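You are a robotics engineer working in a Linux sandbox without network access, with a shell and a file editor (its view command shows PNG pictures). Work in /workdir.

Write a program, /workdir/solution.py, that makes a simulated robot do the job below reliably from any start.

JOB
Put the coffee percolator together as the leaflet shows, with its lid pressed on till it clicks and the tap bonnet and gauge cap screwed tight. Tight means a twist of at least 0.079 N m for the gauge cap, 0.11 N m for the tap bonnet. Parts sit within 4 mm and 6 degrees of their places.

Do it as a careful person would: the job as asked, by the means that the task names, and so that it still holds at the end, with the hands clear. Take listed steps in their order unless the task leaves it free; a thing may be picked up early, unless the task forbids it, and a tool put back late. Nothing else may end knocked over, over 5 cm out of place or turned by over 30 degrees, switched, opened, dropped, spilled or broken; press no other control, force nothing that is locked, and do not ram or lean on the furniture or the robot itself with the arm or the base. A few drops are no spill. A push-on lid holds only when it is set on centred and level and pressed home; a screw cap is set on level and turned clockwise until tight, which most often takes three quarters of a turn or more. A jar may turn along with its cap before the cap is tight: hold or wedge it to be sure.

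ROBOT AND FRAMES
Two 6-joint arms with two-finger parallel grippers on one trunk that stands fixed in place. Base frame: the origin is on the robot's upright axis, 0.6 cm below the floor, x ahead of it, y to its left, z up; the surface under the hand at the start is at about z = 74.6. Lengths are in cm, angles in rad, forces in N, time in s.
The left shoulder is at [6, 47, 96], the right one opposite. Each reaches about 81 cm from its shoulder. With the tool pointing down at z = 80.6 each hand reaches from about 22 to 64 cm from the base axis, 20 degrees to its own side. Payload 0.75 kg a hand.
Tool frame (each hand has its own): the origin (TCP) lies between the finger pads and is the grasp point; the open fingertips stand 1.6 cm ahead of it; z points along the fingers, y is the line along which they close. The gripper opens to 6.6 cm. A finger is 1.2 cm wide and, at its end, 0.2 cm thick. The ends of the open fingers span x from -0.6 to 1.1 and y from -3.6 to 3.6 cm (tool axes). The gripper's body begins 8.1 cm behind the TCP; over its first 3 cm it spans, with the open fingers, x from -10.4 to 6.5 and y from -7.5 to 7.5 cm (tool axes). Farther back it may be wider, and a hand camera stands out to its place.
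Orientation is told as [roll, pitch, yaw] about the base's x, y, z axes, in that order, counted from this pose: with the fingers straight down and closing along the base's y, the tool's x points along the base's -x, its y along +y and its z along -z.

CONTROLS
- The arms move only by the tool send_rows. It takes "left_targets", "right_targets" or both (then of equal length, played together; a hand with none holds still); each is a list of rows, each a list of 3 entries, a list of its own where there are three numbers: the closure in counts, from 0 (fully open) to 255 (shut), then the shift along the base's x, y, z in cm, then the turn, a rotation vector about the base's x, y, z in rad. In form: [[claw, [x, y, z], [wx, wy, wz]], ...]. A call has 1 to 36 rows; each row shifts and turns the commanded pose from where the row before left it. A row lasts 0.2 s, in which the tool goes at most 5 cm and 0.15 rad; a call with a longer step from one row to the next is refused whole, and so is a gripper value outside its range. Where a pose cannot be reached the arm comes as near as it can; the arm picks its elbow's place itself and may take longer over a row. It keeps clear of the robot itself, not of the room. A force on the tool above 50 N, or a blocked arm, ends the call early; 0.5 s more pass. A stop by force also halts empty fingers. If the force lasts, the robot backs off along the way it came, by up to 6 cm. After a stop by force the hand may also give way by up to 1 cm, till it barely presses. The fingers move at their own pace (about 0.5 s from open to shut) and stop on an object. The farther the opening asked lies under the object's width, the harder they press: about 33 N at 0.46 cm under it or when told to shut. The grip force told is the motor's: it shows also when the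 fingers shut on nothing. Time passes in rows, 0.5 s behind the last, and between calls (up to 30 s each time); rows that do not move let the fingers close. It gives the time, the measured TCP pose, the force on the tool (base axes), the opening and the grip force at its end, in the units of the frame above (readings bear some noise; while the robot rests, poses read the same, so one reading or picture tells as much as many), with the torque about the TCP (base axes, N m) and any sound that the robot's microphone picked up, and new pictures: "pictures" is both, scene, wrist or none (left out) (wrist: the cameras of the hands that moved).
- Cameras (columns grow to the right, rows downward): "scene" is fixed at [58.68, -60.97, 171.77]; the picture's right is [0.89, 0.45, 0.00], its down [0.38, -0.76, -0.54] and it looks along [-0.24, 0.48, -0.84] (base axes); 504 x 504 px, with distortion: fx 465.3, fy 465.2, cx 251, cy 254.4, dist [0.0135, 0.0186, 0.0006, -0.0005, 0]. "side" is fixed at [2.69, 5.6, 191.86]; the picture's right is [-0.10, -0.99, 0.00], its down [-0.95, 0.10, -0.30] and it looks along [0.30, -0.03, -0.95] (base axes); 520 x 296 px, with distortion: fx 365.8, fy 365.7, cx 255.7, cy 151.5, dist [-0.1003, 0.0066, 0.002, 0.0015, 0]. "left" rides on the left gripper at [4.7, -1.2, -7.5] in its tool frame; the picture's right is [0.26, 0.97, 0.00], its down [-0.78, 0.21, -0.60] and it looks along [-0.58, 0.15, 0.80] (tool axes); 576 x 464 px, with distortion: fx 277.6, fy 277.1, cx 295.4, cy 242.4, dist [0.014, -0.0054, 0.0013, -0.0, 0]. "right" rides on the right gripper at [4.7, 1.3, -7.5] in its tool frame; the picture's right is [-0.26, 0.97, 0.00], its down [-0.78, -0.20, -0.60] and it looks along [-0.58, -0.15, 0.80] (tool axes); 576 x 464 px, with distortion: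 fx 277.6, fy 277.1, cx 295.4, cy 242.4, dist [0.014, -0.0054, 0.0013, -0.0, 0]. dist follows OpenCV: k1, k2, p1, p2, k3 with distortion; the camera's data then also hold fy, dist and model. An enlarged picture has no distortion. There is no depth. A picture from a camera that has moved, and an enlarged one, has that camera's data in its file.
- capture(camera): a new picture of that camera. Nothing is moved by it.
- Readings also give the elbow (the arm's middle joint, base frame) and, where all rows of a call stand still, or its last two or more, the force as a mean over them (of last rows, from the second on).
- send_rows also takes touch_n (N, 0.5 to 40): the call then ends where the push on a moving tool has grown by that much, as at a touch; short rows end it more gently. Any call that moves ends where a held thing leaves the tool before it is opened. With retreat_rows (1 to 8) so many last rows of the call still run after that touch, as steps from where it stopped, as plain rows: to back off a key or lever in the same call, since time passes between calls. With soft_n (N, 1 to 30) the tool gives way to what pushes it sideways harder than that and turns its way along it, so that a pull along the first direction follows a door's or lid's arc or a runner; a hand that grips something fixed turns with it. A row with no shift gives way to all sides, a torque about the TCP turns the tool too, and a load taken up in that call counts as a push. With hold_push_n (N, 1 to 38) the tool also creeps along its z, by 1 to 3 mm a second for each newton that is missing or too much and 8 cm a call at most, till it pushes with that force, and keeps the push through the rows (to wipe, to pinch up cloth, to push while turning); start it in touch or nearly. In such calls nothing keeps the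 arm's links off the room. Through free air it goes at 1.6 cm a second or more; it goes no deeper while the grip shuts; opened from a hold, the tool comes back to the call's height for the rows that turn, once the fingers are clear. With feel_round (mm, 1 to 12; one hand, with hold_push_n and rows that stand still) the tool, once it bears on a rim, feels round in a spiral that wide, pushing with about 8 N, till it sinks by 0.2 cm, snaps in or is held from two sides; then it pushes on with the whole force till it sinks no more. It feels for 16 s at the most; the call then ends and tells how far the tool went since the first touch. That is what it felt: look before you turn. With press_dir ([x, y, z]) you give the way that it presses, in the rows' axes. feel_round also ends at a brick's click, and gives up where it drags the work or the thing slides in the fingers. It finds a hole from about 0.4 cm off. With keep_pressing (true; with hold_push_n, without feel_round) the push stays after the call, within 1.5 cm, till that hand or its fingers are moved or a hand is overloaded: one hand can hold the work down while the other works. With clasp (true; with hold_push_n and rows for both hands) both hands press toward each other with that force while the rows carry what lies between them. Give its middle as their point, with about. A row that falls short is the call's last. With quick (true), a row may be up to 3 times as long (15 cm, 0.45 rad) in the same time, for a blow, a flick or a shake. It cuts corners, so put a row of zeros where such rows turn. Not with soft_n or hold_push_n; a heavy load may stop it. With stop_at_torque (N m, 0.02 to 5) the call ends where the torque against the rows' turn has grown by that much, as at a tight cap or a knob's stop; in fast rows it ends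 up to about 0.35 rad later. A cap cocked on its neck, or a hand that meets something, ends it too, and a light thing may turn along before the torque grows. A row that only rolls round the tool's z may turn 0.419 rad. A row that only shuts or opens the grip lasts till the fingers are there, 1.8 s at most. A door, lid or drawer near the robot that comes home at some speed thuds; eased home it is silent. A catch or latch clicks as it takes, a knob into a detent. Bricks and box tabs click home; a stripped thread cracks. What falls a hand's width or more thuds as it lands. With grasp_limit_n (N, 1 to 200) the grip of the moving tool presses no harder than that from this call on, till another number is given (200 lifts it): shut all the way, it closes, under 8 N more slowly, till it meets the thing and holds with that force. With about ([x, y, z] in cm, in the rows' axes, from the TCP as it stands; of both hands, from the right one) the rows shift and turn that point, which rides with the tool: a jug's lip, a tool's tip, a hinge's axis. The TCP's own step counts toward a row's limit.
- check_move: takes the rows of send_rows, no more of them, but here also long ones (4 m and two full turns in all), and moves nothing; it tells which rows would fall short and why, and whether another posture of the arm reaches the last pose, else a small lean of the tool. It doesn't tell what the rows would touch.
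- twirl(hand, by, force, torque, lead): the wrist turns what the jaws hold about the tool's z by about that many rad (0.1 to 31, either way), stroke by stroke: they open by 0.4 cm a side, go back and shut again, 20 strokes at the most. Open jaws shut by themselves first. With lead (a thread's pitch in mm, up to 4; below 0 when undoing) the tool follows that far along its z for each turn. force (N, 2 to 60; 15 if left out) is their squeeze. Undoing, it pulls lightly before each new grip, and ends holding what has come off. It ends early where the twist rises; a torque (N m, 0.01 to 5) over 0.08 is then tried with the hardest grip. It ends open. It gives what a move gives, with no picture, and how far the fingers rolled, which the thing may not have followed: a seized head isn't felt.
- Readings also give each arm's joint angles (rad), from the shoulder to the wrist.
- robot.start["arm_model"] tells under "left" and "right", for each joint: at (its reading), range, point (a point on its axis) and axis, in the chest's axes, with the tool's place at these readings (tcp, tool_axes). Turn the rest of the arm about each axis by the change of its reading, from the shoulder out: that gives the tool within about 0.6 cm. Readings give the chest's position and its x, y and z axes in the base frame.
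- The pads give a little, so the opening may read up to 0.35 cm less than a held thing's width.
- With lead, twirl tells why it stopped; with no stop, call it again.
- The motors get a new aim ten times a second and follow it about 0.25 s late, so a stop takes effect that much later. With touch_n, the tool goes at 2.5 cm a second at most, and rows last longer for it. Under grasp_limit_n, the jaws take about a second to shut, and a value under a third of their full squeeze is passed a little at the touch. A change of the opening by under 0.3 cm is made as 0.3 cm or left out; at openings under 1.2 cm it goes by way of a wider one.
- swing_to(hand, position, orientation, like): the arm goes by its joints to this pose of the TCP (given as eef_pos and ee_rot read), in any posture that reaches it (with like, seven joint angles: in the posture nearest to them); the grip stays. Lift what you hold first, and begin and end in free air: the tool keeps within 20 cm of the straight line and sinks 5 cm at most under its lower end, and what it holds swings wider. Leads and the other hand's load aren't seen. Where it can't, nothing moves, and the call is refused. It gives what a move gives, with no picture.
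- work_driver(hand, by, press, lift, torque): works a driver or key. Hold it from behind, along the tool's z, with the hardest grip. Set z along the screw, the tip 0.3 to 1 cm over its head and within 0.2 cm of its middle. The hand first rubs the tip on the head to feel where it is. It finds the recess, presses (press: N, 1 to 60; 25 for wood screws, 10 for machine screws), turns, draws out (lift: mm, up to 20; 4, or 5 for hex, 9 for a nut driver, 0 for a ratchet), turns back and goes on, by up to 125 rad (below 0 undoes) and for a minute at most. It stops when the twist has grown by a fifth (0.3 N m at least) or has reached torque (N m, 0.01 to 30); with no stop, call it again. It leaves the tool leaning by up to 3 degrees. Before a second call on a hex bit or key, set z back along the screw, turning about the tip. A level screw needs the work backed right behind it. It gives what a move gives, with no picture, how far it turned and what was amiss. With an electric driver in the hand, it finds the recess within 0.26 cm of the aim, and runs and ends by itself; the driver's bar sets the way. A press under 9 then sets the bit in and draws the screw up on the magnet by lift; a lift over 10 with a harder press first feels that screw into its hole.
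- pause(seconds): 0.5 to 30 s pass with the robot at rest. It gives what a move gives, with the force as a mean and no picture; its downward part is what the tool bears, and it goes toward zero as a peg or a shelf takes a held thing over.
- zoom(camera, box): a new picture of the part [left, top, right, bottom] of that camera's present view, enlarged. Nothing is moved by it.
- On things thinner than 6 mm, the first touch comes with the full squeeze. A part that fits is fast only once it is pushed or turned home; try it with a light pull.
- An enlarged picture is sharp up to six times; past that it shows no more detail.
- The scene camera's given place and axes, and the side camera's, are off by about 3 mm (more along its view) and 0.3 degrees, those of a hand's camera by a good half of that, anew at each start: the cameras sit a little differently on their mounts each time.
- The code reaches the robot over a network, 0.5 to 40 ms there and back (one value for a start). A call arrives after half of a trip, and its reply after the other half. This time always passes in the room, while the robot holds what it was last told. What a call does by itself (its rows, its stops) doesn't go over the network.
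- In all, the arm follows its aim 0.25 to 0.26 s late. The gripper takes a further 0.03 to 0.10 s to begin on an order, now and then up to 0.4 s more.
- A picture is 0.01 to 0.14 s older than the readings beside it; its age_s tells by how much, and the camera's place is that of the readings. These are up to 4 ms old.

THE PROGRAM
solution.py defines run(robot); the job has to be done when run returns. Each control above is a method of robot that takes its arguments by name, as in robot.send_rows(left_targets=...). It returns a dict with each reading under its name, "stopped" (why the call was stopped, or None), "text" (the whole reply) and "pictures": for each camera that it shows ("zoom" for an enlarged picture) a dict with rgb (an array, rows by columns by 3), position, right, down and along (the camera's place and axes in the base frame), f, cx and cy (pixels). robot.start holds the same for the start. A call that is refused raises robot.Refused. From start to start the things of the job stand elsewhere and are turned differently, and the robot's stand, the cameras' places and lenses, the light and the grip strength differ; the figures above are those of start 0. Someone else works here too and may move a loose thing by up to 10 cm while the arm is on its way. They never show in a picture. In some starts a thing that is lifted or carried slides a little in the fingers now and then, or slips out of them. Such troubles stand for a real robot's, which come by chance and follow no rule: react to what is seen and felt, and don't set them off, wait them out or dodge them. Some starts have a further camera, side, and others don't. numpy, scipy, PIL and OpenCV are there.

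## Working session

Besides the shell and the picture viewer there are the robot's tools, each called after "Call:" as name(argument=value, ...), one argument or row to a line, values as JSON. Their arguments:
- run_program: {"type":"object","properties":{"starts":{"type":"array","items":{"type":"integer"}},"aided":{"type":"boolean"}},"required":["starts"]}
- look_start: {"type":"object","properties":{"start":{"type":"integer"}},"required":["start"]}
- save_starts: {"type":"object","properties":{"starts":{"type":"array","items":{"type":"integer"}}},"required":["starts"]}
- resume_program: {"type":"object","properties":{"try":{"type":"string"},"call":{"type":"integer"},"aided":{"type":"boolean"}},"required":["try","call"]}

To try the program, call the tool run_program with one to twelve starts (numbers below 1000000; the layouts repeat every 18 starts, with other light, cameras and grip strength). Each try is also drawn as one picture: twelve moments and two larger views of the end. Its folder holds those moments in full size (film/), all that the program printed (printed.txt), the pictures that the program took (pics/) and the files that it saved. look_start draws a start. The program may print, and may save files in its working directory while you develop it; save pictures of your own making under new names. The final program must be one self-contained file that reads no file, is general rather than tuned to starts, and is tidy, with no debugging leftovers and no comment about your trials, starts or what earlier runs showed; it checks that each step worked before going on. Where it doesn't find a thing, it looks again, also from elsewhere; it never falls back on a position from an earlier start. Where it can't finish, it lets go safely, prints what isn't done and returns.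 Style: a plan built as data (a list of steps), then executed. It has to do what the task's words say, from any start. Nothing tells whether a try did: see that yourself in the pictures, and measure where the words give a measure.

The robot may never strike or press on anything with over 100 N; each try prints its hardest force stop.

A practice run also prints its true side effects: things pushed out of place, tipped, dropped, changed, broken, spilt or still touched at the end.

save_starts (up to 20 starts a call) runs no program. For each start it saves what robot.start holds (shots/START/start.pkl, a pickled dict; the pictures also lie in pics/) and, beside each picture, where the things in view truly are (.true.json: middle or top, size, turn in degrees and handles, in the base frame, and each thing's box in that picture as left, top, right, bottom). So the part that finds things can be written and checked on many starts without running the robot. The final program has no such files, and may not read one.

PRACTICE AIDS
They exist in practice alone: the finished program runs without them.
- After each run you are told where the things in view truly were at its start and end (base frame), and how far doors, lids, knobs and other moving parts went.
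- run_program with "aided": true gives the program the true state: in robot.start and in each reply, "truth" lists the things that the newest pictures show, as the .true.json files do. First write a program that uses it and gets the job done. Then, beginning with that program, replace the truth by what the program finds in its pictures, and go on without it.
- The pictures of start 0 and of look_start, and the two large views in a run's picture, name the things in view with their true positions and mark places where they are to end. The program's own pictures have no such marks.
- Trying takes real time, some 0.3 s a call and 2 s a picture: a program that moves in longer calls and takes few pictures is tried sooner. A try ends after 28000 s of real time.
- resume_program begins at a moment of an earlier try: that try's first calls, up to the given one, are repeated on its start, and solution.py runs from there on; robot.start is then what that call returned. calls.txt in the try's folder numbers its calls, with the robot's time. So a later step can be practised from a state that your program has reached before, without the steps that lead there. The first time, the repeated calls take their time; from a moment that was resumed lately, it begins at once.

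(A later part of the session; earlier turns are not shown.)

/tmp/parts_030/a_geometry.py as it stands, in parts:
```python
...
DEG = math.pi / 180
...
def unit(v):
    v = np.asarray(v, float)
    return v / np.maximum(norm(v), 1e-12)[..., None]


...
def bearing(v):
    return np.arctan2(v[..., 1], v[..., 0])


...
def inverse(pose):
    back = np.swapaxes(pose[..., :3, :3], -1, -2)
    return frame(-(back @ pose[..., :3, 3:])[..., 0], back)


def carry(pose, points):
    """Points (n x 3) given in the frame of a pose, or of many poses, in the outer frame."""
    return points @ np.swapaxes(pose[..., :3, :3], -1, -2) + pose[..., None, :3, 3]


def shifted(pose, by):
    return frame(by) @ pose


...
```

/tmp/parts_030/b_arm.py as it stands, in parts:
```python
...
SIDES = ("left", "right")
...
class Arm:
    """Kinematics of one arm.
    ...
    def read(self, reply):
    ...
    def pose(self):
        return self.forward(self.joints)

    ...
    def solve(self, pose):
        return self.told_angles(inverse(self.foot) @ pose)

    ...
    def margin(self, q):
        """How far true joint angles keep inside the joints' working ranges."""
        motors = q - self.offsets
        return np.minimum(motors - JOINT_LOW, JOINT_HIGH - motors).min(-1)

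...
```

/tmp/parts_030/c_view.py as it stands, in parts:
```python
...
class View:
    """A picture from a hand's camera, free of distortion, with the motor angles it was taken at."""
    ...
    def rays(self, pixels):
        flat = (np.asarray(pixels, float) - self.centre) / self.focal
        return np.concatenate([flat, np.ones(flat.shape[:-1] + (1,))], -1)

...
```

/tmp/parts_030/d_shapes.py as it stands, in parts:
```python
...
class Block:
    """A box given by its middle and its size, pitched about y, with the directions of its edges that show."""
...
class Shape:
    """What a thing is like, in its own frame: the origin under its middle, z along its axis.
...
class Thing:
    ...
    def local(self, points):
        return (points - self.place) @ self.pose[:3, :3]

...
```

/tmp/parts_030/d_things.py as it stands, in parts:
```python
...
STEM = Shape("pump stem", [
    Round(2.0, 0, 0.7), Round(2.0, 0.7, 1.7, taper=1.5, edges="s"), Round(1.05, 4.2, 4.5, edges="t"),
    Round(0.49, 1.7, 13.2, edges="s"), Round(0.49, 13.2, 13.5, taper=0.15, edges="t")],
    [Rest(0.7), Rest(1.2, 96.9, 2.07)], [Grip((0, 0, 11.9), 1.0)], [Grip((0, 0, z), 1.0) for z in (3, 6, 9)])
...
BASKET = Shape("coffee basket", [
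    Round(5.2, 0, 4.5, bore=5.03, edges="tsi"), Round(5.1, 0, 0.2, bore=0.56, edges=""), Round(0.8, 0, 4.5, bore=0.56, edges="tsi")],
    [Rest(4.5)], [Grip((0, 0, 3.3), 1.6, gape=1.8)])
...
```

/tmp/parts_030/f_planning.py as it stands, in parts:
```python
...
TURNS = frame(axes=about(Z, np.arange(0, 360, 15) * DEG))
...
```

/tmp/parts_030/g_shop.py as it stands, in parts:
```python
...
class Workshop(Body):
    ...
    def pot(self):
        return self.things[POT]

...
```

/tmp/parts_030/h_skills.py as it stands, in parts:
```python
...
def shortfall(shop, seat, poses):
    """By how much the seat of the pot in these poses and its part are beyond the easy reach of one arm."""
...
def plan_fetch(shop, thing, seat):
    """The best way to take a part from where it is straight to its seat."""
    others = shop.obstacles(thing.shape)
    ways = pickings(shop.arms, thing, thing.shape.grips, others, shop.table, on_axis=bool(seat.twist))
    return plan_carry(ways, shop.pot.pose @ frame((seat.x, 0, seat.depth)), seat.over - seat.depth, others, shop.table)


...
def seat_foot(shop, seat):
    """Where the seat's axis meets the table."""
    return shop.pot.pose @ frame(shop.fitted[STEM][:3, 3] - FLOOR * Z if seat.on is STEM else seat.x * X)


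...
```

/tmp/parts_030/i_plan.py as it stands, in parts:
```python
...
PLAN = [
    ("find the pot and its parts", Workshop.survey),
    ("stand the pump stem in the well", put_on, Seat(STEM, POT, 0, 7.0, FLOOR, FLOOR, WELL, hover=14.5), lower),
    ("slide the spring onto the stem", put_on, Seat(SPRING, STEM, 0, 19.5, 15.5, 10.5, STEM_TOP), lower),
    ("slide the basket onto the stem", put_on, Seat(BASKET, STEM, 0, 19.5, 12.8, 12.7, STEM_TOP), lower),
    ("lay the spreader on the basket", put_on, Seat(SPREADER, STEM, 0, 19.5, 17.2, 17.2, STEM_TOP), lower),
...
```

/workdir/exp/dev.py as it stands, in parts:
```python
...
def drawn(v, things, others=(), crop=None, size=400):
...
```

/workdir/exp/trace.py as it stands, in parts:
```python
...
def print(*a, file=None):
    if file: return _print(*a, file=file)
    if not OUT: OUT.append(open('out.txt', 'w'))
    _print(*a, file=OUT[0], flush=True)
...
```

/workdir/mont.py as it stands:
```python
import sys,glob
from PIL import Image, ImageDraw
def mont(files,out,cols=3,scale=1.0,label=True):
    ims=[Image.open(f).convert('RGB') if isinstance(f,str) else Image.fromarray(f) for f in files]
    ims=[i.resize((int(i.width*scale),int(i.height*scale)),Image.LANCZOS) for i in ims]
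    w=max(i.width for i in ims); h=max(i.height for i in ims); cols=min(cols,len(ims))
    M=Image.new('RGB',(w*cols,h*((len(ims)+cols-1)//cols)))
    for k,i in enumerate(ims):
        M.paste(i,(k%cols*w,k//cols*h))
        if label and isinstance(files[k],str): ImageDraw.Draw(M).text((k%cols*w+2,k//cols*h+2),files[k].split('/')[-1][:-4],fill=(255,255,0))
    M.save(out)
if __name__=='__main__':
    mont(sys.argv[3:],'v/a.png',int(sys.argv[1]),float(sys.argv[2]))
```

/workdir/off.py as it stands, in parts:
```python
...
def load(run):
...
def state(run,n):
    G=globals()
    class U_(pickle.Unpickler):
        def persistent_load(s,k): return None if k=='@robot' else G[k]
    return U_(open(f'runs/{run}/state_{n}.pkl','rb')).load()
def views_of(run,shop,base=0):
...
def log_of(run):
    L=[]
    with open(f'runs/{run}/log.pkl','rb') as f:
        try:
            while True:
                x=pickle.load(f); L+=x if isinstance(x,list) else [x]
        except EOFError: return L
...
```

View /workdir/runs/030_start7/film.png

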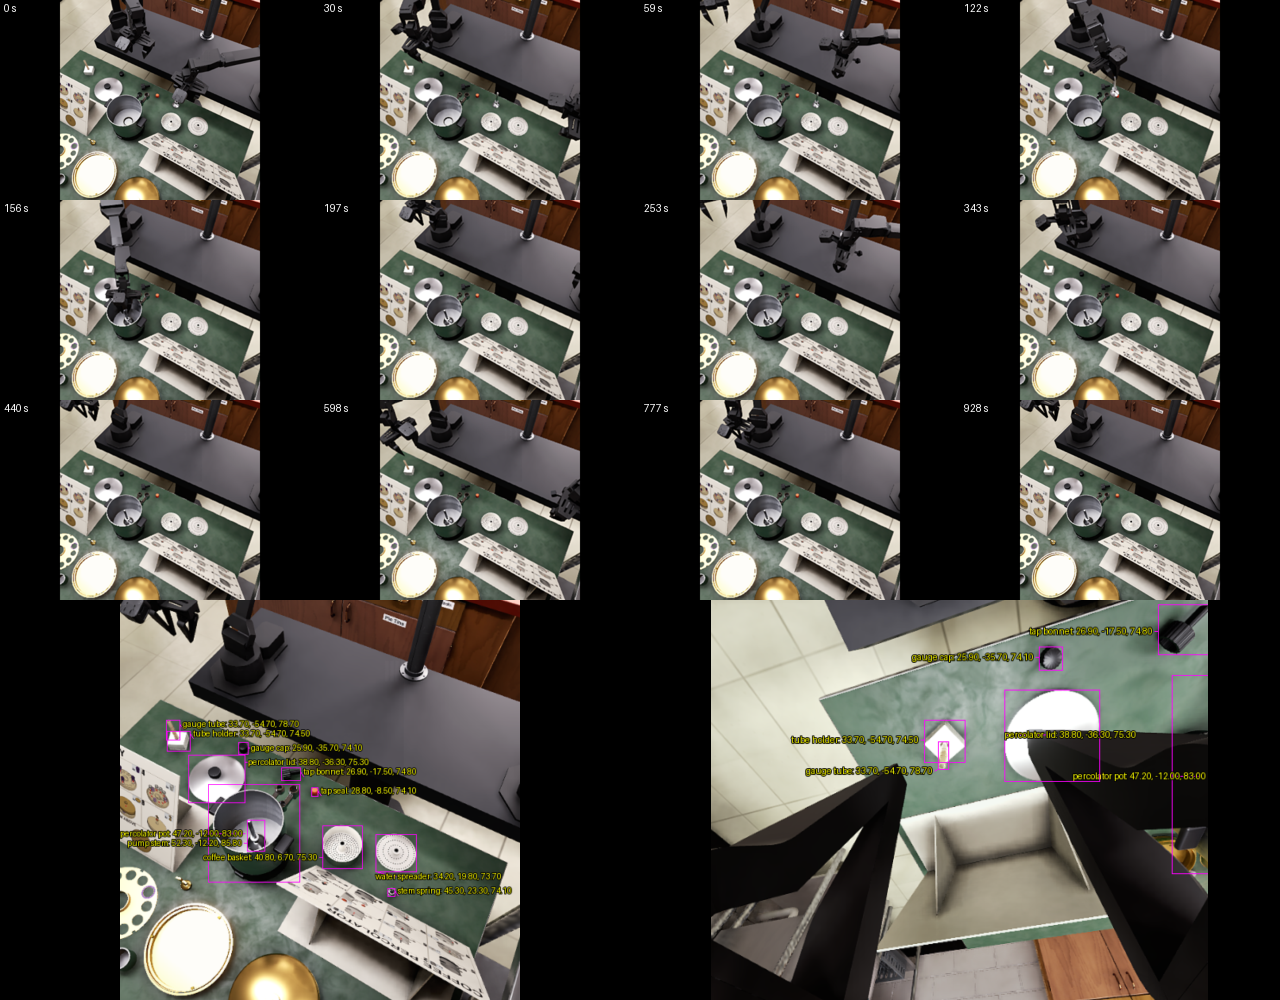

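```bash
cd /workdir && ./o 030_start7 70 81 xxx; grep -h "hold .* pot" runs/029_*/out.txt runs/030_start{4,5,8,9,10,11}/out.txt | tr -s ' ' | cut -c1-110; cat > t11.py <<'E'
from off import *
for run,a0,b0 in (('030_start7',76,81),('030_start11',74,79),('030_start6',64,71)):
    L=log_of(run); arms=[Arm(s,L[0][2]) for s in SIDES]
    for n in range(a0,b0):
        name,k,r=L[n]
        if name!='send_rows': continue
        a=arms[1]; a.read(r); p=a.pose
        print(run[4:],n,r['time_s'],'tcp',p[:3,3],'x',p[:3,0].round(1),'F',a.force.round(),'T',a.torque.round(1),a.opening,a.squeeze)
mont(sorted(glob.glob('runs/030_start7/fit_07*pot.jpg'))[-1:],'v/a.png',1)
E
python3 t11.py | tr -s ' '
```

```text
 #70 fit take_hold pot share 0.34 n 651 d [0. 0.08 -0.06] turn [0. 0. 0.05]
 #70 fit take_hold pot share 0.34 n 651 d [0. -0. -0.01]
 #71 settle tol 0.350 in 1: [-0.09 0.14 -0.05]
 #72 fit take_hold pot share 0.37 n 1081 d [0.01 0.09 -0.06] turn [0. 0. 0.02]
 #79 send_rows stopped in row 4 (right hand): the force on the tool passed its limit at 51 N (the readings are from after the stop); the commanded pose is now the measure
Trouble while trying to slide the spring onto the stem: stopped in row 4 (right hand): the force on the tool passed its limit at 51 N (the readings are from after the sto
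 #79 state trouble
 FIND pot 0.34 at [52.71 -12.2 83. ] tilt 0 off [0.38 -0.02 0. ]
 FIND lid 0.52 at [39.39 -36.42 75.23] tilt 0 off [0.59 -0.12 -0.07]
 FIND coffee basket 0.36 at [41.04 6.73 75.41] tilt 0 off [0.24 0.03 0.11]
 FIND water spreader 0.58 at [34.49 19.89 73.85] tilt 0 off [0.29 0.09 0.15]
 FIND tube holder 0.59 at [34.39 -54.96 74.35] tilt 0 off [0.69 -0.26 -0.15]
 #19 fit take_hold percolator pot share 0.45 n 125 d [-0.04 -0.05 -0.01] turn [0. 0. 0.06]
 #21 fit take_hold percolator pot share 0.43 n 238 d [-0.03 -0.05 -0.03] turn [0. 0. 0.08]
 #26 fit take_hold percolator pot share 0.41 n 334 d [-0.03 -0.07 -0.04] turn [0. 0. 0.03]
 #27 hold left percolator pot pitch 8 opening 2.99 q [-1.02 0.8 1.11 0.11 1.16 2.18]
 #18 fit take_hold percolator pot share 0.40 n 245 d [-0.02 -0.07 -0.06] turn [0. 0. 0.07]
 #22 fit take_hold percolator pot share 0.39 n 433 d [-0.04 -0.07 -0.05] turn [0. 0. 0.06]
 #31 fit take_hold percolator pot share 0.32 n 473 d [-0.04 -0.07 -0.05] turn [0. 0. 0.04]
 #31 fit take_hold percolator pot share 0.19 n 74 d [ 0.05 -0.09 0.01] turn [0. 0. 0.]
 #54 fit take_hold percolator pot share 0.40 n 245 d [-0.03 -0.06 -0.06] turn [0. 0. 0.21]
 #56 fit take_hold percolator pot share 0.39 n 412 d [-0.03 -0.05 -0.05] turn [0. 0. 0.19]
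 #61 fit take_hold percolator pot share 0.32 n 467 d [-0.03 -0.06 -0.05] turn [0. 0. 0.15]
 #62 hold left percolator pot pitch 8 opening 2.98 q [-0.95 0.9 0.93 0.11 1.22 -0.83]
 #18 fit take_hold percolator pot share 0.39 n 194 d [ 0.02 -0.03 0.02] turn [0. 0. 0.16]
 #20 fit take_hold percolator pot share 0.36 n 318 d [ 0.01 -0.04 0.03] turn [0. 0. 0.1]
 #20 fit take_hold percolator pot share 0.33 n 129 d [-0.01 -0. 0. ] turn [0. 0. 0.]
 #27 fit take_hold percolator pot share 0.32 n 379 d [ 0.01 -0.04 0.02] turn [ 0. 0. -0.13]
 #27 fit take_hold percolator pot share 0.28 n 83 d [-0.01 0. -0.02] turn [0. 0. 0.]
 #28 hold right percolator pot pitch 0 opening 4.98 q [ 0.72 0.56 1.21 -0. 1.37 -0.79]
 #88 fit take_hold percolator pot share 0.31 n 202 d [ 0.01 -0.05 -0.07] turn [ 0. 0. -0.02]
 #88 fit take_hold percolator pot share 0.32 n 204 d [-0. 0.01 -0.01] turn [0. 0. 0.]
 #115 fit take_hold percolator pot share 0.32 n 207 d [ 0.06 0.02 -0.01] turn [ 0. 0. -0.11]
 #115 fit take_hold percolator pot share 0.32 n 207 d [-0. 0. -0.] turn [0. 0. 0.]
 #143 fit take_hold percolator pot share 0.33 n 211 d [-0.01 0. 0.04] turn [ 0. 0. -0.11]
 #143 fit take_hold percolator pot share 0.33 n 211 d [ 0. -0. 0.01] turn [0. 0. 0.]
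 #170 fit take_hold percolator pot share 0.31 n 199 d [0.05 0.02 0.02] turn [ 0. 0. -0.]
 #170 fit take_hold percolator pot share 0.31 n 198 d [ 0. -0. 0.] turn [0. 0. 0.]
 #179 fit take_hold percolator pot share 0.25 n 281 d [0.06 0.03 0.02] turn [ 0. 0. -0.09]
 #179 fit take_hold percolator pot share 0.28 n 138 d [ 0.09 -0.07 0.02] turn [0. 0. 0.]
 #205 fit take_hold percolator pot share 0.31 n 201 d [ 0.04 -0.01 0.01] turn [ 0. 0. -0.1]
 #205 fit take_hold percolator pot share 0.31 n 201 d [ 0. -0. 0.] turn [0. 0. 0.]
 #214 fit take_hold percolator pot share 0.24 n 273 d [ 0.04 -0.01 -0.01] turn [ 0. 0. -0.05]
 #214 fit take_hold percolator pot share 0.28 n 138 d [ 0.06 -0.07 0.03] turn [0. 0. 0.]
 #19 fit take_hold percolator pot share 0.47 n 125 d [ 0.03 -0.04 0.04] turn [ 0. 0. -0.17]
 #21 fit take_hold percolator pot share 0.46 n 246 d [ 0.02 -0.04 0.05] turn [ 0. 0. -0.18]
 #29 fit take_hold percolator pot share 0.45 n 357 d [ 0.02 -0.03 0.03] turn [ 0. 0. -0.14]
 #30 hold left percolator pot pitch 8 opening 2.98 q [-0.96 0.92 0.86 0.1 1.28 2.18]
 #18 fit take_hold percolator pot share 0.39 n 861 d [0.03 0.08 0.04] turn [0. 0. 0.01]
 #20 fit take_hold percolator pot share 0.39 n 1649 d [0.04 0.09 0.04] turn [0. 0. 0.1]
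 #29 fit take_hold percolator pot share 0.38 n 2330 d [0.04 0.07 0.04] turn [0. 0. 0.18]
 #30 hold right percolator pot pitch 45 opening 4.97 q [ 0.54 0.87 0.84 0.75 1.11 -1.3 ]
 #40 fit take_hold percolator pot share 0.46 n 675 d [ 0.12 -0.29 0.03] turn [ 0. 0. -0.07]
 #42 fit take_hold percolator pot share 0.41 n 1167 d [ 0.11 -0.27 0.05] turn [ 0. 0. -0.11]
 #49 fit take_hold percolator pot share 0.42 n 1522 d [ 0.12 -0.26 0.05] turn [ 0. 0. -0.17]
 #50 hold left percolator pot pitch 23 opening 4.97 q [-0.99 0.7 1.02 0.38 1.31 1.83]
 #300 fit take_hold percolator pot share 0.38 n 630 d [ 0.1 0.01 -0.01] turn [ 0. 0. -0.07]
 #302 fit take_hold percolator pot share 0.39 n 1074 d [ 0.09 0. -0.01] turn [ 0. 0. -0.06]
 #307 fit take_hold percolator pot share 0.38 n 1462 d [ 0.1 -0.01 -0.01] turn [ 0. 0. -0.09]
 #308 hold right percolator pot pitch 15 opening 2.98 q [ 0.75 0.75 1.22 0.15 0.94 -0.55]
 #317 fit take_hold percolator pot share 0.38 n 770 d [ 0.05 -0.01 -0.06] turn [ 0. 0. -0.02]
 #319 fit take_hold percolator pot share 0.37 n 1291 d [ 0.06 -0.01 -0.07] turn [ 0. 0. -0.02]
 #324 fit take_hold percolator pot share 0.38 n 1672 d [ 0.05 -0.01 -0.07] turn [0. 0. 0.]
 #325 hold right percolator pot pitch 15 opening 2.98 q [ 0.9 0.48 1.74 -0.12 0.68 0.36]
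 #336 fit take_hold percolator pot share 0.37 n 621 d [ 0.08 -0.31 -0.01] turn [ 0. 0. -0.36]
 #338 fit take_hold percolator pot share 0.36 n 1066 d [ 0.06 -0.31 -0. ] turn [ 0. 0. -0.39]
 #341 fit take_hold percolator pot share 0.33 n 1465 d [ 0.08 -0.31 -0.02] turn [ 0. 0. -0.32]
 #342 hold left percolator pot pitch 8 opening 2.98 q [-1.01 0.72 1.27 0.11 1.08 -0.96]
 #449 fit take_hold percolator pot share 0.39 n 703 d [ 0.03 0.09 -0.02] turn [ 0. 0. -0.04]
 #451 fit take_hold percolator pot share 0.38 n 1377 d [ 0.01 0.08 -0.01] turn [ 0. 0. -0.03]
 #453 fit take_hold percolator pot share 0.38 n 2002 d [ 0.01 0.08 -0.02] turn [ 0. 0. -0.03]
 #454 hold right percolator pot pitch 38 opening 4.97 q [ 0.73 0.5 1.46 0.29 0.56 -0.46]
 #463 fit take_hold percolator pot share 0.40 n 657 d [ 0.07 -0.13 0.01] turn [ 0. 0. -0.52]
 #465 fit take_hold percolator pot share 0.40 n 1313 d [ 0.08 -0.13 0. ] turn [ 0. 0. -0.53]
 #472 fit take_hold percolator pot share 0.39 n 1885 d [ 0.06 -0.14 -0. ] turn [ 0. 0. -0.47]
 #473 hold left percolator pot pitch 23 opening 4.97 q [-0.57 0.72 0.99 -0.32 1.2 0.97]
 #18 fit take_hold percolator pot share 0.39 n 871 d [0.01 0. 0.02] turn [0. 0. 0.04]
 #22 fit take_hold percolator pot share 0.39 n 1710 d [ 0. -0.01 0. ] turn [0. 0. 0.08]
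 #26 fit take_hold percolator pot share 0.38 n 2521 d [ 0. -0.01 0. ] turn [0. 0. 0.08]
 #27 hold left percolator pot pitch 30 opening 4.98 q [-0.41 0.77 0.92 -0.49 1.22 1.19]
 #241 fit take_hold percolator pot share 0.41 n 573 d [-0.11 0.03 0.09] turn [0. 0. 0.27]
 #243 fit take_hold percolator pot share 0.38 n 1003 d [-0.09 0.04 0.09] turn [0. 0. 0.28]
 #252 fit take_hold percolator pot share 0.33 n 1395 d [-0.08 0.05 0.08] turn [0. 0. 0.27]
 #253 hold right percolator pot pitch 8 opening 2.97 q [ 0.76 0.66 1.39 0.09 0.99 -0.59]
 #278 fit take_hold percolator pot share 0.43 n 573 d [-0.01 0.04 0.04] turn [0. 0. 0.08]
 #280 fit take_hold percolator pot share 0.42 n 999 d [-0.01 0.03 0.05] turn [0. 0. 0.09]
 #289 fit take_hold percolator pot share 0.36 n 1412 d [-0. 0.03 0.05] turn [0. 0. 0.07]
 #290 hold right percolator pot pitch 0 opening 2.43 q [ 0.85 0.51 1.6 0. 1. -0.24]
 #19 fit take_hold percolator pot share 0.36 n 635 d [ 0.01 0.08 -0.07] turn [0. 0. 0.01]
 #21 fit take_hold percolator pot share 0.31 n 1071 d [ 0.04 0.07 -0.08] turn [0. 0. 0.08]
 #24 fit take_hold percolator pot share 0.28 n 1462 d [ 0.01 0.14 -0.01] turn [0. 0. 0.26]
 #24 fit take_hold percolator pot share 0.35 n 398 d [ 0.08 0.06 -0.02] turn [0. 0. 0.]
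 #25 hold right percolator pot pitch 8 opening 2.98 q [ 0.9 0.8 1.09 -0.12 1.17 0.97]
 #202 fit take_hold percolator pot share 0.41 n 641 d [-0.08 0.2 -0.06] turn [ 0. 0. -0.28]
 #204 fit take_hold percolator pot share 0.42 n 1088 d [-0.07 0.2 -0.06] turn [ 0. 0. -0.28]
 #213 fit take_hold percolator pot share 0.37 n 1506 d [-0.05 0.2 -0.06] turn [ 0. 0. -0.3]
 #214 hold right percolator pot pitch 0 opening 2.58 q [ 0.78 0.5 1.59 -0.01 1. -0.36]
 #19 fit take_hold percolator pot share 0.42 n 645 d [-0. -0.01 0.02] turn [0. 0. 0.04]
 #21 fit take_hold percolator pot share 0.41 n 1095 d [-0. 0.01 0.01] turn [0. 0. 0.04]
 #30 fit take_hold percolator pot share 0.36 n 1522 d [0. 0. 0.01] turn [0. 0. 0.06]
 #31 hold right percolator pot pitch 0 opening 2.60 q [ 1.04 0.87 0.94 -0. 1.3 0.97]
 #257 fit take_hold percolator pot share 0.43 n 647 d [-0. 0.04 0. ] turn [0. 0. 0.19]
 #259 fit take_hold percolator pot share 0.45 n 1098 d [-0.01 0.04 -0. ] turn [0. 0. 0.21]
 #268 fit take_hold percolator pot share 0.39 n 1521 d [-0. 0.03 -0. ] turn [0. 0. 0.18]
 #269 hold right percolator pot pitch 0 opening 2.46 q [ 1.06 0.66 1.35 -0.01 1.1 0.75]
 #21 fit take_hold percolator pot share 0.42 n 691 d [-0.05 -0.01 -0.04] turn [0. 0. 0.03]
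 #23 fit take_hold percolator pot share 0.41 n 1133 d [-0.07 -0.01 -0.03] turn [0. 0. 0.04]
 #29 fit take_hold percolator pot share 0.41 n 1531 d [-0.07 -0.01 -0.03] turn [0. 0. 0.03]
 #30 hold right percolator pot pitch 8 opening 2.99 q [ 0.85 0.82 1.12 -0.1 1.12 0.85]
 #138 fit take_hold percolator pot share 0.43 n 630 d [-0.18 -0.11 0.09] turn [0. 0. 0.25]
 #140 fit take_hold percolator pot share 0.42 n 1071 d [-0.17 -0.12 0.09] turn [0. 0. 0.25]
 #149 fit take_hold percolator pot share 0.40 n 1491 d [-0.17 -0.11 0.09] turn [0. 0. 0.29]
 #150 hold right percolator pot pitch 0 opening 2.48 q [0.78 0.48 1.69 0.01 0.93 0.14]
 #175 fit take_hold percolator pot share 0.42 n 597 d [-0.06 -0.08 -0.03] turn [ 0. 0. -0.01]
 #177 fit take_hold percolator pot share 0.43 n 1032 d [-0.07 -0.08 -0.02] turn [0. 0. 0.01]
 #186 fit take_hold percolator pot share 0.40 n 1453 d [-0.07 -0.06 -0.02] turn [0. 0. 0.04]
 #210 fit take_hold percolator pot share 0.40 n 627 d [-0.03 -0.08 -0.02] turn [0. 0. 0.12]
 #212 fit take_hold percolator pot share 0.37 n 1075 d [-0.05 -0.07 -0.04] turn [0. 0. 0.14]
 #221 fit take_hold percolator pot share 0.38 n 1493 d [-0.07 -0.07 -0.02] turn [0. 0. 0.18]
 #222 hold right percolator pot pitch 0 opening 2.75 q [0.77 0.48 1.7 0. 0.92 0.08]
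 #278 fit take_hold percolator pot share 0.40 n 600 d [-0.07 -0.05 -0.01] turn [0. 0. 0.06]
 #280 fit take_hold percolator pot share 0.41 n 1027 d [-0.08 -0.06 -0.01] turn [0. 0. 0.09]
 #289 fit take_hold percolator pot share 0.39 n 1447 d [-0.08 -0.06 -0.01] turn [0. 0. 0.15]
 #290 hold right percolator pot pitch 0 opening 2.75 q [0.78 0.45 1.75 0. 0.9 0.1 ]
 #19 fit take_hold percolator pot share 0.43 n 285 d [0.07 0.04 0.01] turn [ 0. 0. -0.03]
 #21 fit take_hold percolator pot share 0.43 n 540 d [0.08 0.05 0.02] turn [0. 0. 0.02]
 #25 fit take_hold percolator pot share 0.40 n 790 d [0.09 0.03 0. ] turn [0. 0. 0.01]
 #26 hold right percolator pot pitch 15 opening 2.97 q [ 1.04 0.93 0.88 -0.25 1.25 -1.85]
 #65 fit take_hold percolator pot share 0.41 n 606 d [-0.03 0. -0.02] turn [ 0. 0. -0.02]
 #67 fit take_hold percolator pot share 0.44 n 1050 d [-0.04 0.01 -0.02] turn [0. 0. 0.]
 #76 fit take_hold percolator pot share 0.37 n 1471 d [-0.04 0.02 -0.02] turn [0. 0. 0.]
 #77 hold right percolator pot pitch 0 opening 2.55 q [ 0.97 0.56 1.49 -0. 1.05 0.68]
 #101 fit take_hold percolator pot share 0.44 n 593 d [-0.05 0. -0.03] turn [0. 0. 0.05]
 #103 fit take_hold percolator pot share 0.45 n 1040 d [-0.05 -0. -0.02] turn [0. 0. 0.06]
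 #134 fit take_hold percolator pot share 0.43 n 593 d [-0.01 -0.02 -0.02] turn [0. 0. 0.03]
 #136 fit take_hold percolator pot share 0.45 n 1036 d [-0.02 -0.01 -0.02] turn [0. 0. 0.06]
 #167 fit take_hold percolator pot share 0.42 n 594 d [-0.05 -0.02 -0.05] turn [0. 0. 0.04]
 #169 fit take_hold percolator pot share 0.41 n 1038 d [-0.04 -0.02 -0.02] turn [0. 0. 0.08]
 #178 fit take_hold percolator pot share 0.35 n 1458 d [-0.05 -0.01 -0.03] turn [0. 0. 0.07]
 #179 hold right percolator pot pitch 0 opening 2.52 q [0.93 0.52 1.57 0. 1.02 0.42]
 #208 fit take_hold percolator pot share 0.43 n 593 d [-0.05 -0.02 -0.02] turn [ 0. 0. -0.]
 #210 fit take_hold percolator pot share 0.38 n 1035 d [-0.07 -0.04 -0.01] turn [0. 0. 0.05]
 #241 fit take_hold percolator pot share 0.44 n 593 d [-0.07 -0.03 -0.03] turn [0. 0. 0.04]
 #243 fit take_hold percolator pot share 0.44 n 1037 d [-0.05 -0.02 -0.04] turn [0. 0. 0.05]
 #252 fit take_hold percolator pot share 0.42 n 1457 d [-0.05 -0.02 -0.04] turn [0. 0. 0.05]
start7 76 180.4 tcp [ 35.93 -11.62 83.14] x [-1. 0. 0.] F [-2. -4. 35.] T [-0.4 -3.3 -0.2] 5.18 0.1
start7 77 181.8 tcp [ 35.94 -11.6 83.14] x [-1. 0. 0.] F [-3. -4. 41.] T [-0.6 -3.8 -0.2] 5.18 0.0
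start7 78 183.1 tcp [ 35.93 -11.56 83.16] x [-1. 0. 0.] F [-4. -6. 48.] T [-0.6 -4.6 -0.3] 5.18 0.0
start7 79 184.3 tcp [ 35.93 -11.48 83.16] x [-1. 0. 0.] F [-5. -5. 49.] T [-0. 0. 0.] 5.18 0.0
start7 80 185.7 tcp [ 35.94 -11.48 83.16] x [-1. 0. 0.] F [1. 0. 0.] T [-0. 0. 0.] 5.18 0.0
start11 74 261.4 tcp [33.71 -6.78 84.6 ] x [-1. -0.2 -0. ] F [-0. -2. 43.] T [ 0.2 -3.7 -0.1] 5.15 0.0
start11 75 262.8 tcp [33.7 -6.79 84.6 ] x [-1. -0.2 -0. ] F [ 1. -2. 46.] T [ 0.2 -3.9 0. ] 5.15 0.0
start11 77 264.8 tcp [33.74 -6.87 84.57] x [-1. -0.2 -0. ] F [ 0. -0. 42.] T [ 0. -4.3 0.2] 2.55 33.2
start11 78 267.4 tcp [34.48 -9.09 84.59] x [-0.9 -0.5 -0. ] F [2. 1. 4.] T [-0.2 -0. -0. ] 2.44 32.4
start6 64 241.4 tcp [ 43.56 -23.89 83.66] x [-0.5 -0.9 -0. ] F [-1. -1. 40.] T [ 3. -2.1 0.1] 5.19 0.0
start6 65 242.7 tcp [ 43.56 -23.9 83.66] x [-0.5 -0.9 -0. ] F [-2. -2. 42.] T [ 3.1 -2.3 0.1] 5.19 0.1
start6 66 244.1 tcp [ 43.55 -23.9 83.65] x [-0.5 -0.9 -0. ] F [-3. -2. 45.] T [ 3.2 -2.3 0. ] 5.19 0.1
start6 68 246.2 tcp [ 43.51 -23.88 83.63] x [-0.5 -0.9 -0. ] F [-1. -0. 44.] T [ 2.9 -1.8 -0.1] 2.46 32.7
start6 69 249.1 tcp [ 47.32 -24.06 83.66] x [-0. -1. 0.] F [ -5. -11. 45.] T [ 3.6 -0.7 -0.7] 2.31 28.3
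start6 70 250.0 tcp [ 47.14 -23.64 83.29] x [-0. -1. 0.] F [2. 3. 6.] T [-0. 0.1 0. ] 0.0 30.2
```

View /workdir/v/a.png

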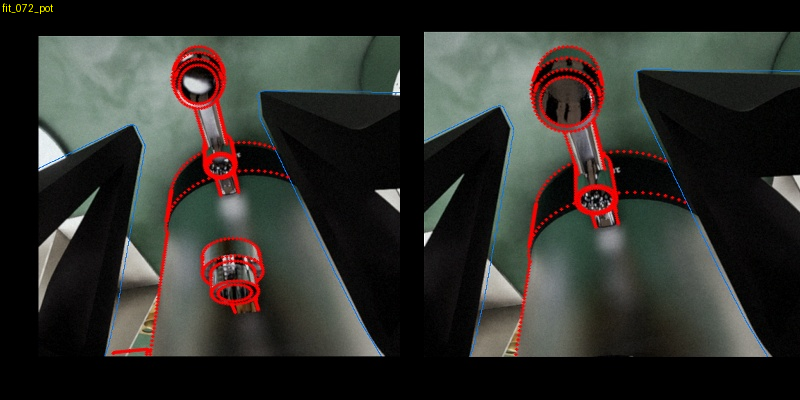

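```bash
cd /workdir && cat > t11.py <<'E'
from off import *
L=log_of('030_start10'); arms=[Arm(s,L[0][2]) for s in SIDES]
for n in range(0,6):
    name,k,r=L[n]
    for a in arms: a.read(r); print(n,r['time_s'],a.side,a.pose[:3,3],a.motors,a.force,a.torque)
print(L[3][2]['text'][:600])
print({k:v['position'] for k,v in L[0][2]['pictures'].items()})
P=[L[0][2]['pictures']['scene']['rgb'],L[2][2]['pictures']['left']['rgb'],L[3][2]['pictures']['left']['rgb']]
cv2.imwrite('v/a.png',np.hstack([cv2.resize(p,(p.shape[1]*400//p.shape[0],400)) for p in P])[...,::-1])
E
python3 t11.py | tr -s ' '
```

```text
0 0.0 left [ 32.65 13.72 105.38] [-0.9 0.25 1.27 -0. 1.65 -0.89] [-0.1 0.4 0.6] [-0.02 0. 0. ]
0 0.0 right [ 30.6 -17.76 106.62] [ 0.87 0.09 1.44 -0. 1.64 0.87] [ 0.3 -0.3 0.5] [0. 0.02 0. ]
1 2.4 left [ 26.04 36.05 108.3 ] [-0.5 -0.44 1.92 0. 1.64 -0.5 ] [ 1.7 -1.9 0.8] [-0.02 -0.02 0.03]
1 2.4 right [ 25.89 -36.05 108.07] [ 0.5 -0.44 1.93 0. 1.64 0.51] [1.1 1.3 0.6] [ 0. -0.04 -0.02]
2 6.7 left [ 25.71 55.82 104.11] [ 0.74 -0.5 2.15 -0.34 1.51 1.63] [1.13 0.28 0.55] [ 0.02 0.05 -0.03]
2 6.7 right [ 23.86 -9.84 103.66] [ 1.11 0.13 1.48 0.03 1.46 -0.38] [-1.14 -2.14 -0.95] [-0.04 0.03 -0.03]
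3 10.2 left [ 30.54 55.06 104.96] [ 0.34 -0.25 1.88 -0.02 1.64 0.54] [-3.8 -3.5 4.2] [0.11 0.11 0.26]
3 10.2 right [ 29.01 -8.22 103.54] [ 1.09 0.27 1.31 -0.12 1.5 0.8 ] [0.9 1.5 1.2] [ 0. -0.05 -0.03]
4 13.1 left [ 26.25 36.35 111.51] [-0.51 -0.42 1.8 0.03 1.75 -0.49] [ 0.3 1.2 -1.7] [-0.03 -0.01 -0.02]
4 13.1 right [ 25.67 -36.12 112.4 ] [ 0.5 -0.43 1.78 0.01 1.77 0.51] [0.9 0.8 0.8] [ 0.01 -0.02 0. ]
5 17.3 left [ 26.12 55.96 107.76] [ 0.77 -0.49 2.03 -0.39 1.63 1.61] [0.93 0.72 1.11] [-0.01 0.02 0.04]
5 17.3 right [ 23.79 -10.12 106.37] [ 1.1 0.14 1.38 0.05 1.58 -0.4 ] [-0.89 -1.93 -1.11] [-0.02 0.01 -0.03]
time_s: 10.2
left_eef_pos: [30.54, 55.06, 104.96]
left_ee_rot: [-0.084, 0.094, -0.206]
left_wrist_force: [-3.8, -3.5, 4.2]
left_ft_torque: [0.11, 0.11, 0.26]
left_gripper_width: 6.53
left_finger_force: 0.1
left_joint angles: [-0.335, -0.251, 0.0, 1.88, 0.023, 1.635, -0.538]
left_elbow: [4.4, 46.4, 126.51]
right_eef_pos: [29.01, -8.22, 103.54]
right_ee_rot: [-0.032, -0.134, 0.297]
right_wrist_force: [0.9, 1.5, 1.2]
right_ft_torque: [0.0, -0.05, -0.03]
right_gripper_width: 6.61
right_finger_force: 0.0
right_joint angles: [1.087, 0.264, 0.0, 1.311, -0.117, 1.496, 0.796]
right_elbow: [12.31, -35.0
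{'scene': array([ 98.75, -32.02, 165.83]), 'right': array([ 26.05, -16.4 , 114.23]), 'left': array([ 27.94, 12.45, 113.04]), 'side': array([-32.98, 76.98, 173.34])}
```

View /workdir/v/a.png

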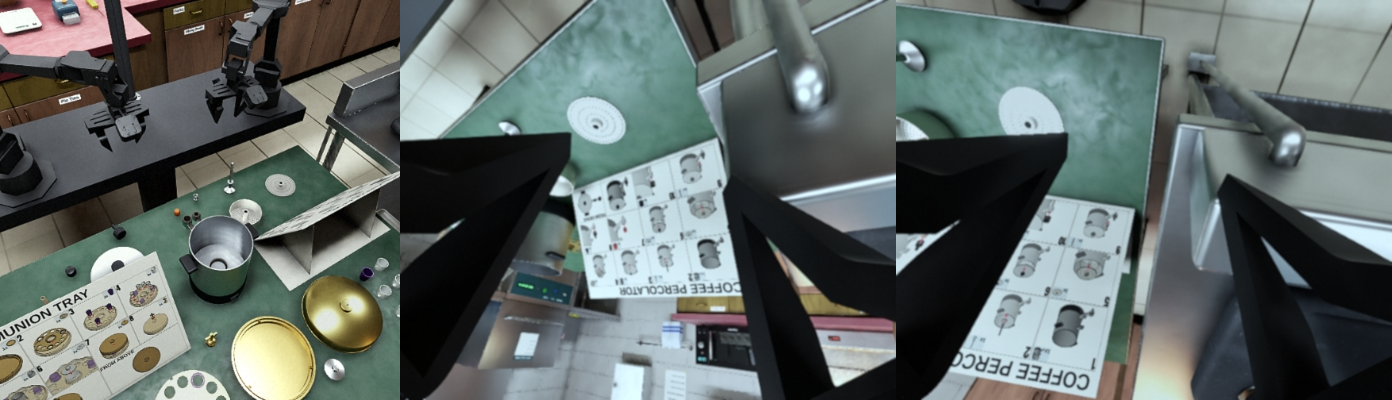

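```bash
cd /workdir && ls runs/030_start10/state_* | sort -V | head -4 && cat > t11.py <<'E'
from off import *
shop,_,_=state('030_start10',19); V=views_of('030_start10',shop)
L=log_of('030_start10'); a=shop.arms[0]; vs={}
for n in (2,3,5,6,7,8):
    a.read(L[n][2]); vs[n]=View(a,L[n][2]['pictures']['left'])
def tri(*obs):
    A=0;b=0
    for n,px in obs:
        v=vs[n]; d=unit(v.pose[:3,:3]@v.rays(np.array(px)*464/400)); M=np.eye(3)-np.outer(d,d); A=A+M; b=b+M@v.eye
    return shop.bench.local(np.linalg.solve(A,b))
print(tri((2,(698-400,80)),(3,(1178-896,125))),tri((2,(808-400,95)),(3,(1287-896,147))),tri((2,(770-400,196)),(3,(1235-896,236))))
print(shop.bench.pose[:3,3]); a.read(L[3][2]); print(shop.bench.local(carry(a.pose,np.array([[0,3.4,1.6]]))))
for top in (31,):
    t=Thing(Shape('x',[Block((7,93,top-5),(4,60,10)),Block((45,93,0),(80,60,40))]),shop.bench.pose)
    g=globals(); g['mark_count']=lambda l:int(l*3)
    cv2.imwrite('v/a.png',np.vstack([np.hstack([drawn(vs[n],[t]) for n in r]) for r in ((2,3,5),(6,7,8))])[...,::-1])
E
python3 t11.py | tr -s ' '
```

```text
runs/030_start10/state_0.pkl
runs/030_start10/state_3.pkl
runs/030_start10/state_19.pkl
runs/030_start10/state_61.pkl
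[ 6.75 63.08 15.5 ] [ 4.97 69.65 24.33] [ 9.44 67.04 27.44]
[28.8 -7.54 73.23]
[[ 5.76 65.18 29.66]]
```

View /workdir/v/a.png

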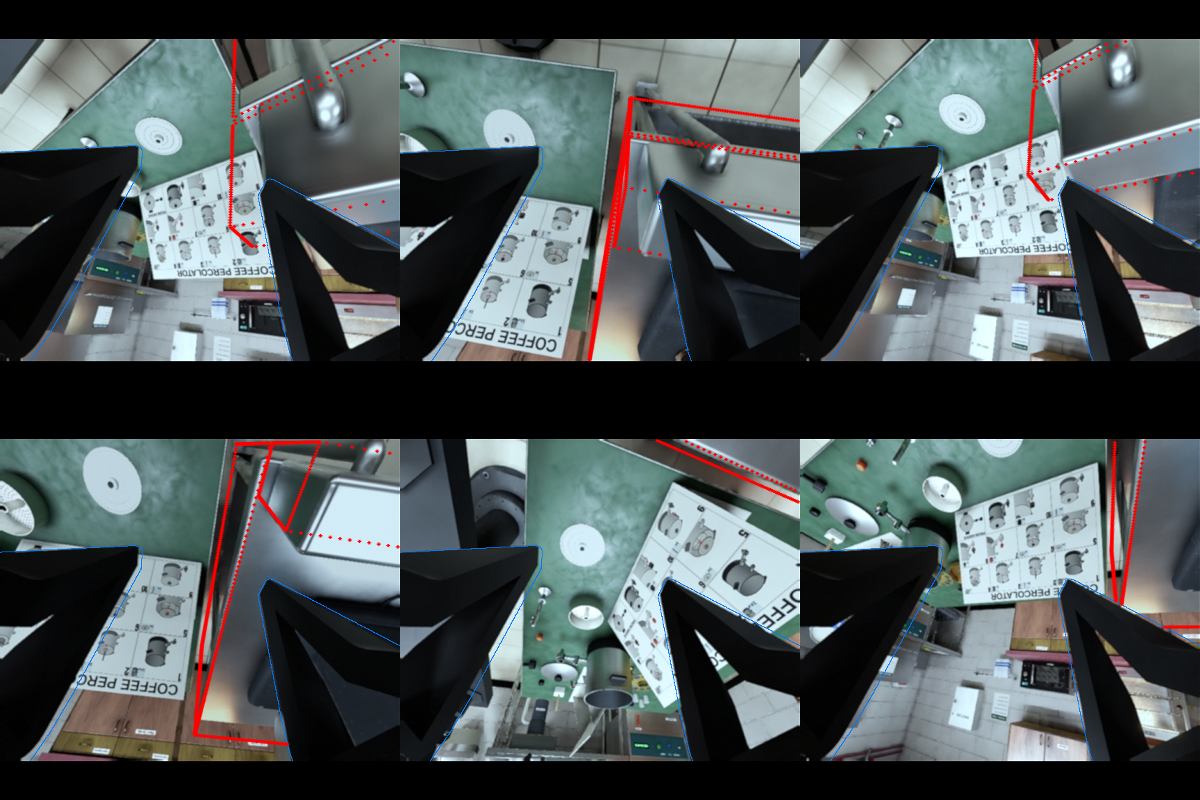

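```bash
cd /workdir && ./o 030_start11 27 42; echo; ./o 030_start8 208 220; echo; ./o 030_start8 44 54; cat > t11.py <<'E'
from off import *
shop,st,_=state('030_start10',329); seat=PLAN[3][2]
print(shop.pot.place,bearing(shop.pot.pose[:3,0])/DEG,shortfall(shop,seat,shop.pot.pose),shop.fitted[STEM][:3,3]); p=plan_fetch(shop,shop.things[BASKET],seat); print(p.cost,p.arm and p.arm.side)
mont([sorted(glob.glob('runs/030_start11/fit_04[0-2]*pot.jpg'))[-1],'runs/030_start8/fit_220_pot.jpg'],'v/a.png',1)
E
python3 t11.py
```

```text
 #31 glide let_go miss [0.05 -0.13 0.52] turn [0.43 -0.46 -0.51] F [-0.3 0.46 -1.86] 
 #32 glide drag_pot miss [0.04 0.09 0.34] turn [0.57 -0.08 0.24] F [0.28 0.27 -1.07] 
 #33 fit check_pot pot share 0.22 n 359 d [0.72 -0.34 0. ] turn [0. 0. -2.51]
 #33 fit check_pot pot share 0.22 n 359 d [0.71 -0.34 0. ] turn [0. 0. -2.49]
 #42 fit check_pot pot share 0.06 n 1380 d [0.1 -0.17 0.08] turn [0. 0. 0.28]
 #42 fit check_pot pot share 0.14 n 1614 d [0.59 -1.56 0.1 ] turn [0. 0. 1.08]
Trouble while trying to stand the pump stem in the well: the pot is no longer where it was seen
 #42 state trouble
 FIND pot 0.38 at [49.44 -2.65 84.56] tilt 0 off [-0.39 0.03 -0.04]
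 FIND lid 0.60 at [43.27 -25.86 76.87] tilt 0 off [-0.33 0.04 -0.03]
 FIND coffee basket 0.31 at [39.46 25.7 76.94] tilt 0 off [-0.54 0. 0.04]
 FIND water spreader 0.45 at [39.61 43.3 75.39] tilt 0 off [-0.59 0. 0.09]
 FIND tube holder 0.56 at [37.88 -42. 76.05] tilt 0 off [-0.22 0. -0.05]

 #212 settle tol 0.100 in 8: [0.6 0.69 1.28]
 #214 hold right pot pitch 0 opening 2.58 q [0.78 0.5 1.59 -0.01 1. -0.36]
 #218 glide let_go miss [-1.38 -1.49 -3.21] turn [-5.14 3.87 0.48] F [2.21 3.02 17.19] 
 #219 glide drag_pot miss [-1. -1.13 -1.46] turn [-2.6 2.46 0.08] F [-0.32 0.04 2.16] 
 #220 fit check_pot pot share 0.07 n 379 d [-0.74 0.72 0. ] turn [0. 0. 5.96]
 #220 fit check_pot pot share 0.07 n 381 d [-0.66 0.72 0. ] turn [0. 0. 5.68]
Trouble while trying to slide the basket onto the stem: the pot is no longer where it was seen
 #220 state trouble
 FIND pot 0.39 at [44.3 -0.03 84.7 ] tilt 0 off [-0.19 -0.21 0.1 ]
 FIND lid 0.64 at [44.62 -27.18 76.95] tilt 0 off [-0.38 -0.28 0.05]
 FIND coffee basket 0.41 at [46.92 15.81 77.08] tilt 0 off [-0.08 -0.29 0.28]
 FIND water spreader 0.56 at [38.67 33.7 75.42] tilt 0 off [0.17 -0.3 0.12]
 FIND tube holder 0.56 at [44.41 -46.58 76.2 ] tilt 0 off [-0.49 -0.28 0.1 ]

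 #47 settle tol 0.350 in 1: [-0.19 -0.06 -0.07]
 #50 settle tol 0.100 in 2: [-0.07 0. 0.01]
 #52 hold left pump stem pitch 30 opening 0.88 q [-0.6 0.39 1.78 -0.63 1.03 -1.31]
 #53 glide pick_up miss [0.09 -0.21 -0.06] turn [-0.16 0.07 -0.49] F [0.09 -0.22 -2.21] in pot [-7.97 -15. 3.9 ]
 #54 load at [0.3 -0.03 1.19] axis [0.5 0.01 -0.86]
Trouble while trying to stand the pump stem in the well: the pump stem can't be put down the way it sits in the fingers
 #54 state trouble
[48.07 -7.1  73.33] -140.23270123956578 10.5290002942222 [ 0.02 -0.    5.96]
8.407236015989115 left
```

View /workdir/v/a.png

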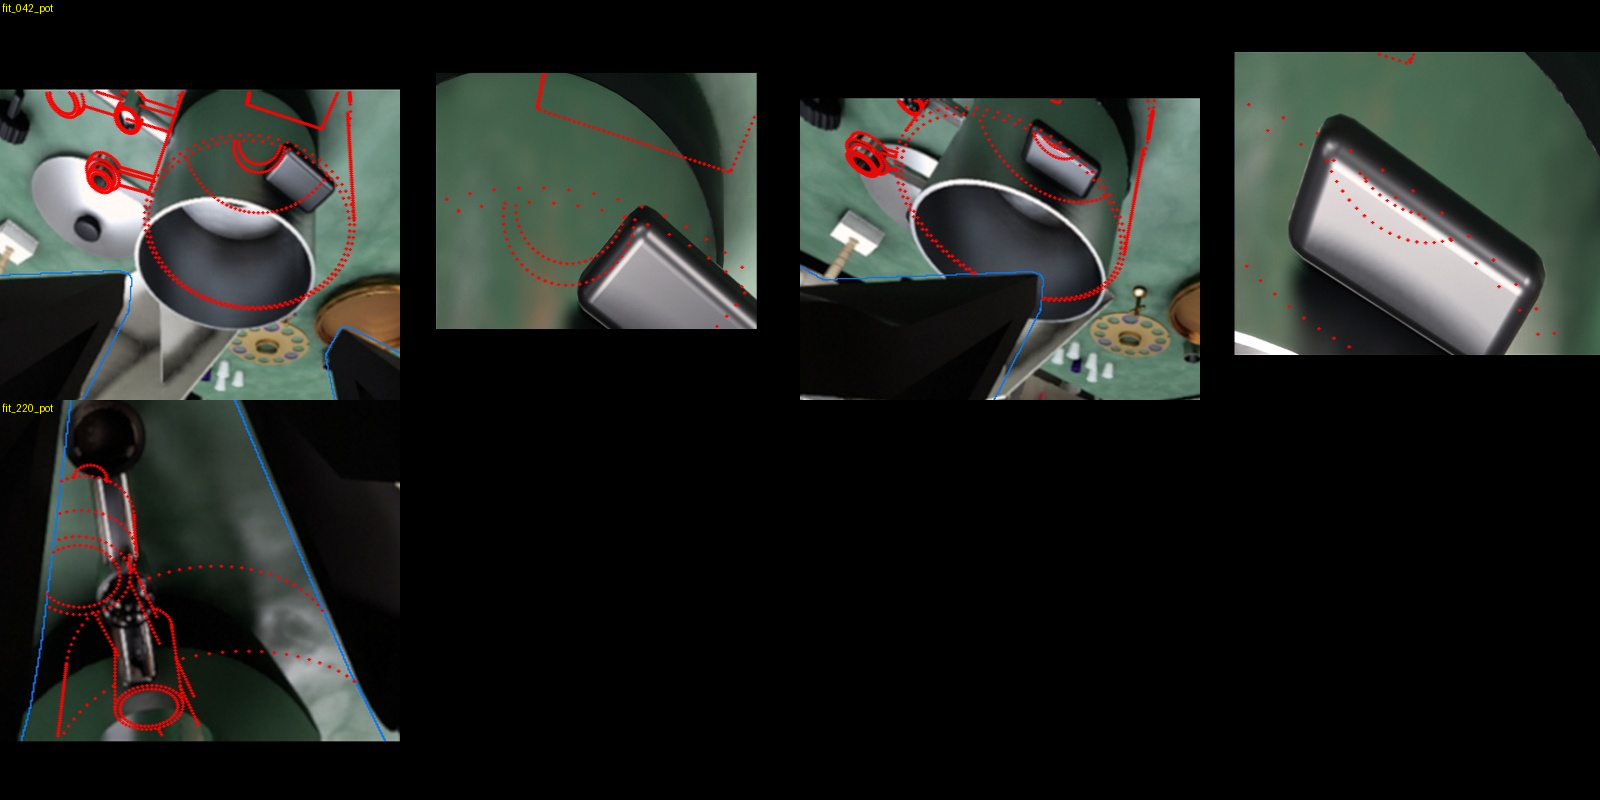

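```bash
cd /workdir && for d in runs/029_* runs/030_*; do awk -v d=${d##*_} '/ hold .* pot /{h=$3" p"$7" o"$9} /glide drag_pot/{getline; print d,h,$0}' $d/out.txt; done | tr -s ' ' | sed 's/fit check_pot percolator pot//' | grep -v " p0 o2"; cat > t11.py <<'E'
from off import *
shop,st,_=state('030_start8',54); seat=PLAN[1][2]; arm=shop.arms[0]
print(shop.pot.place,bearing(shop.pot.pose[:3,0])/DEG)
poses=shifted(seat_foot(shop,seat),seat.depth*Z)@TURNS@inverse(arm.load.pose); drop=seat.over-seat.depth
for h in (0,drop): q=arm.solve(shifted(poses,h*Z)); print(arm.margin(q).max(),q[arm.margin(q).argmax()])
E
python3 t11.py
```

```text
start10 right p8 o2.99 #38  share 0.22 n 680 d [ 2.96 -2.1 0. ] turn [ 0. 0. -11.19]
start11 right p15 o2.97 #33  share 0.22 n 359 d [ 0.72 -0.34 0. ] turn [ 0. 0. -2.51]
start4 right p45 o4.97 #37  share 0.34 n 875 d [0. 0. 0.] turn [0. 0. 0.11]
start4 left p23 o4.97 #55  share 0.48 n 800 d [ 0.08 -0.06 0. ] turn [ 0. 0. -0.45]
start4 right p15 o2.98 #315  share 0.35 n 745 d [-0.28 0.52 0. ] turn [0. 0. 1.99]
start4 right p15 o2.98 #331  share 0.33 n 628 d [-0.02 0.13 0. ] turn [0. 0. 0.28]
start4 left p8 o2.98 #347  share 0.34 n 632 d [-0.01 0.02 0. ] turn [0. 0. 0.06]
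start4 right p38 o4.97 #460  share 0.37 n 852 d [-0.02 -0.12 0. ] turn [0. 0. 0.4]
start4 left p23 o4.97 #478  share 0.35 n 682 d [-0.03 -0.16 0. ] turn [ 0. 0. -0.23]
start5 left p30 o4.98 #34  share 0.39 n 832 d [0.36 0.66 0. ] turn [0. 0. 8.18]
start8 right p8 o2.98 #33  share 0.22 n 503 d [ 2.1 -0.61 0. ] turn [ 0. 0. -5.28]
[45.56  0.41 74.74] -114.203916663787
0.4976395820572018 [-0.75  0.67  1.08 -0.41  1.03 -2.26]
0.02356244712015032 [-0.9   0.6   0.67  0.1   1.35  2.94]
```

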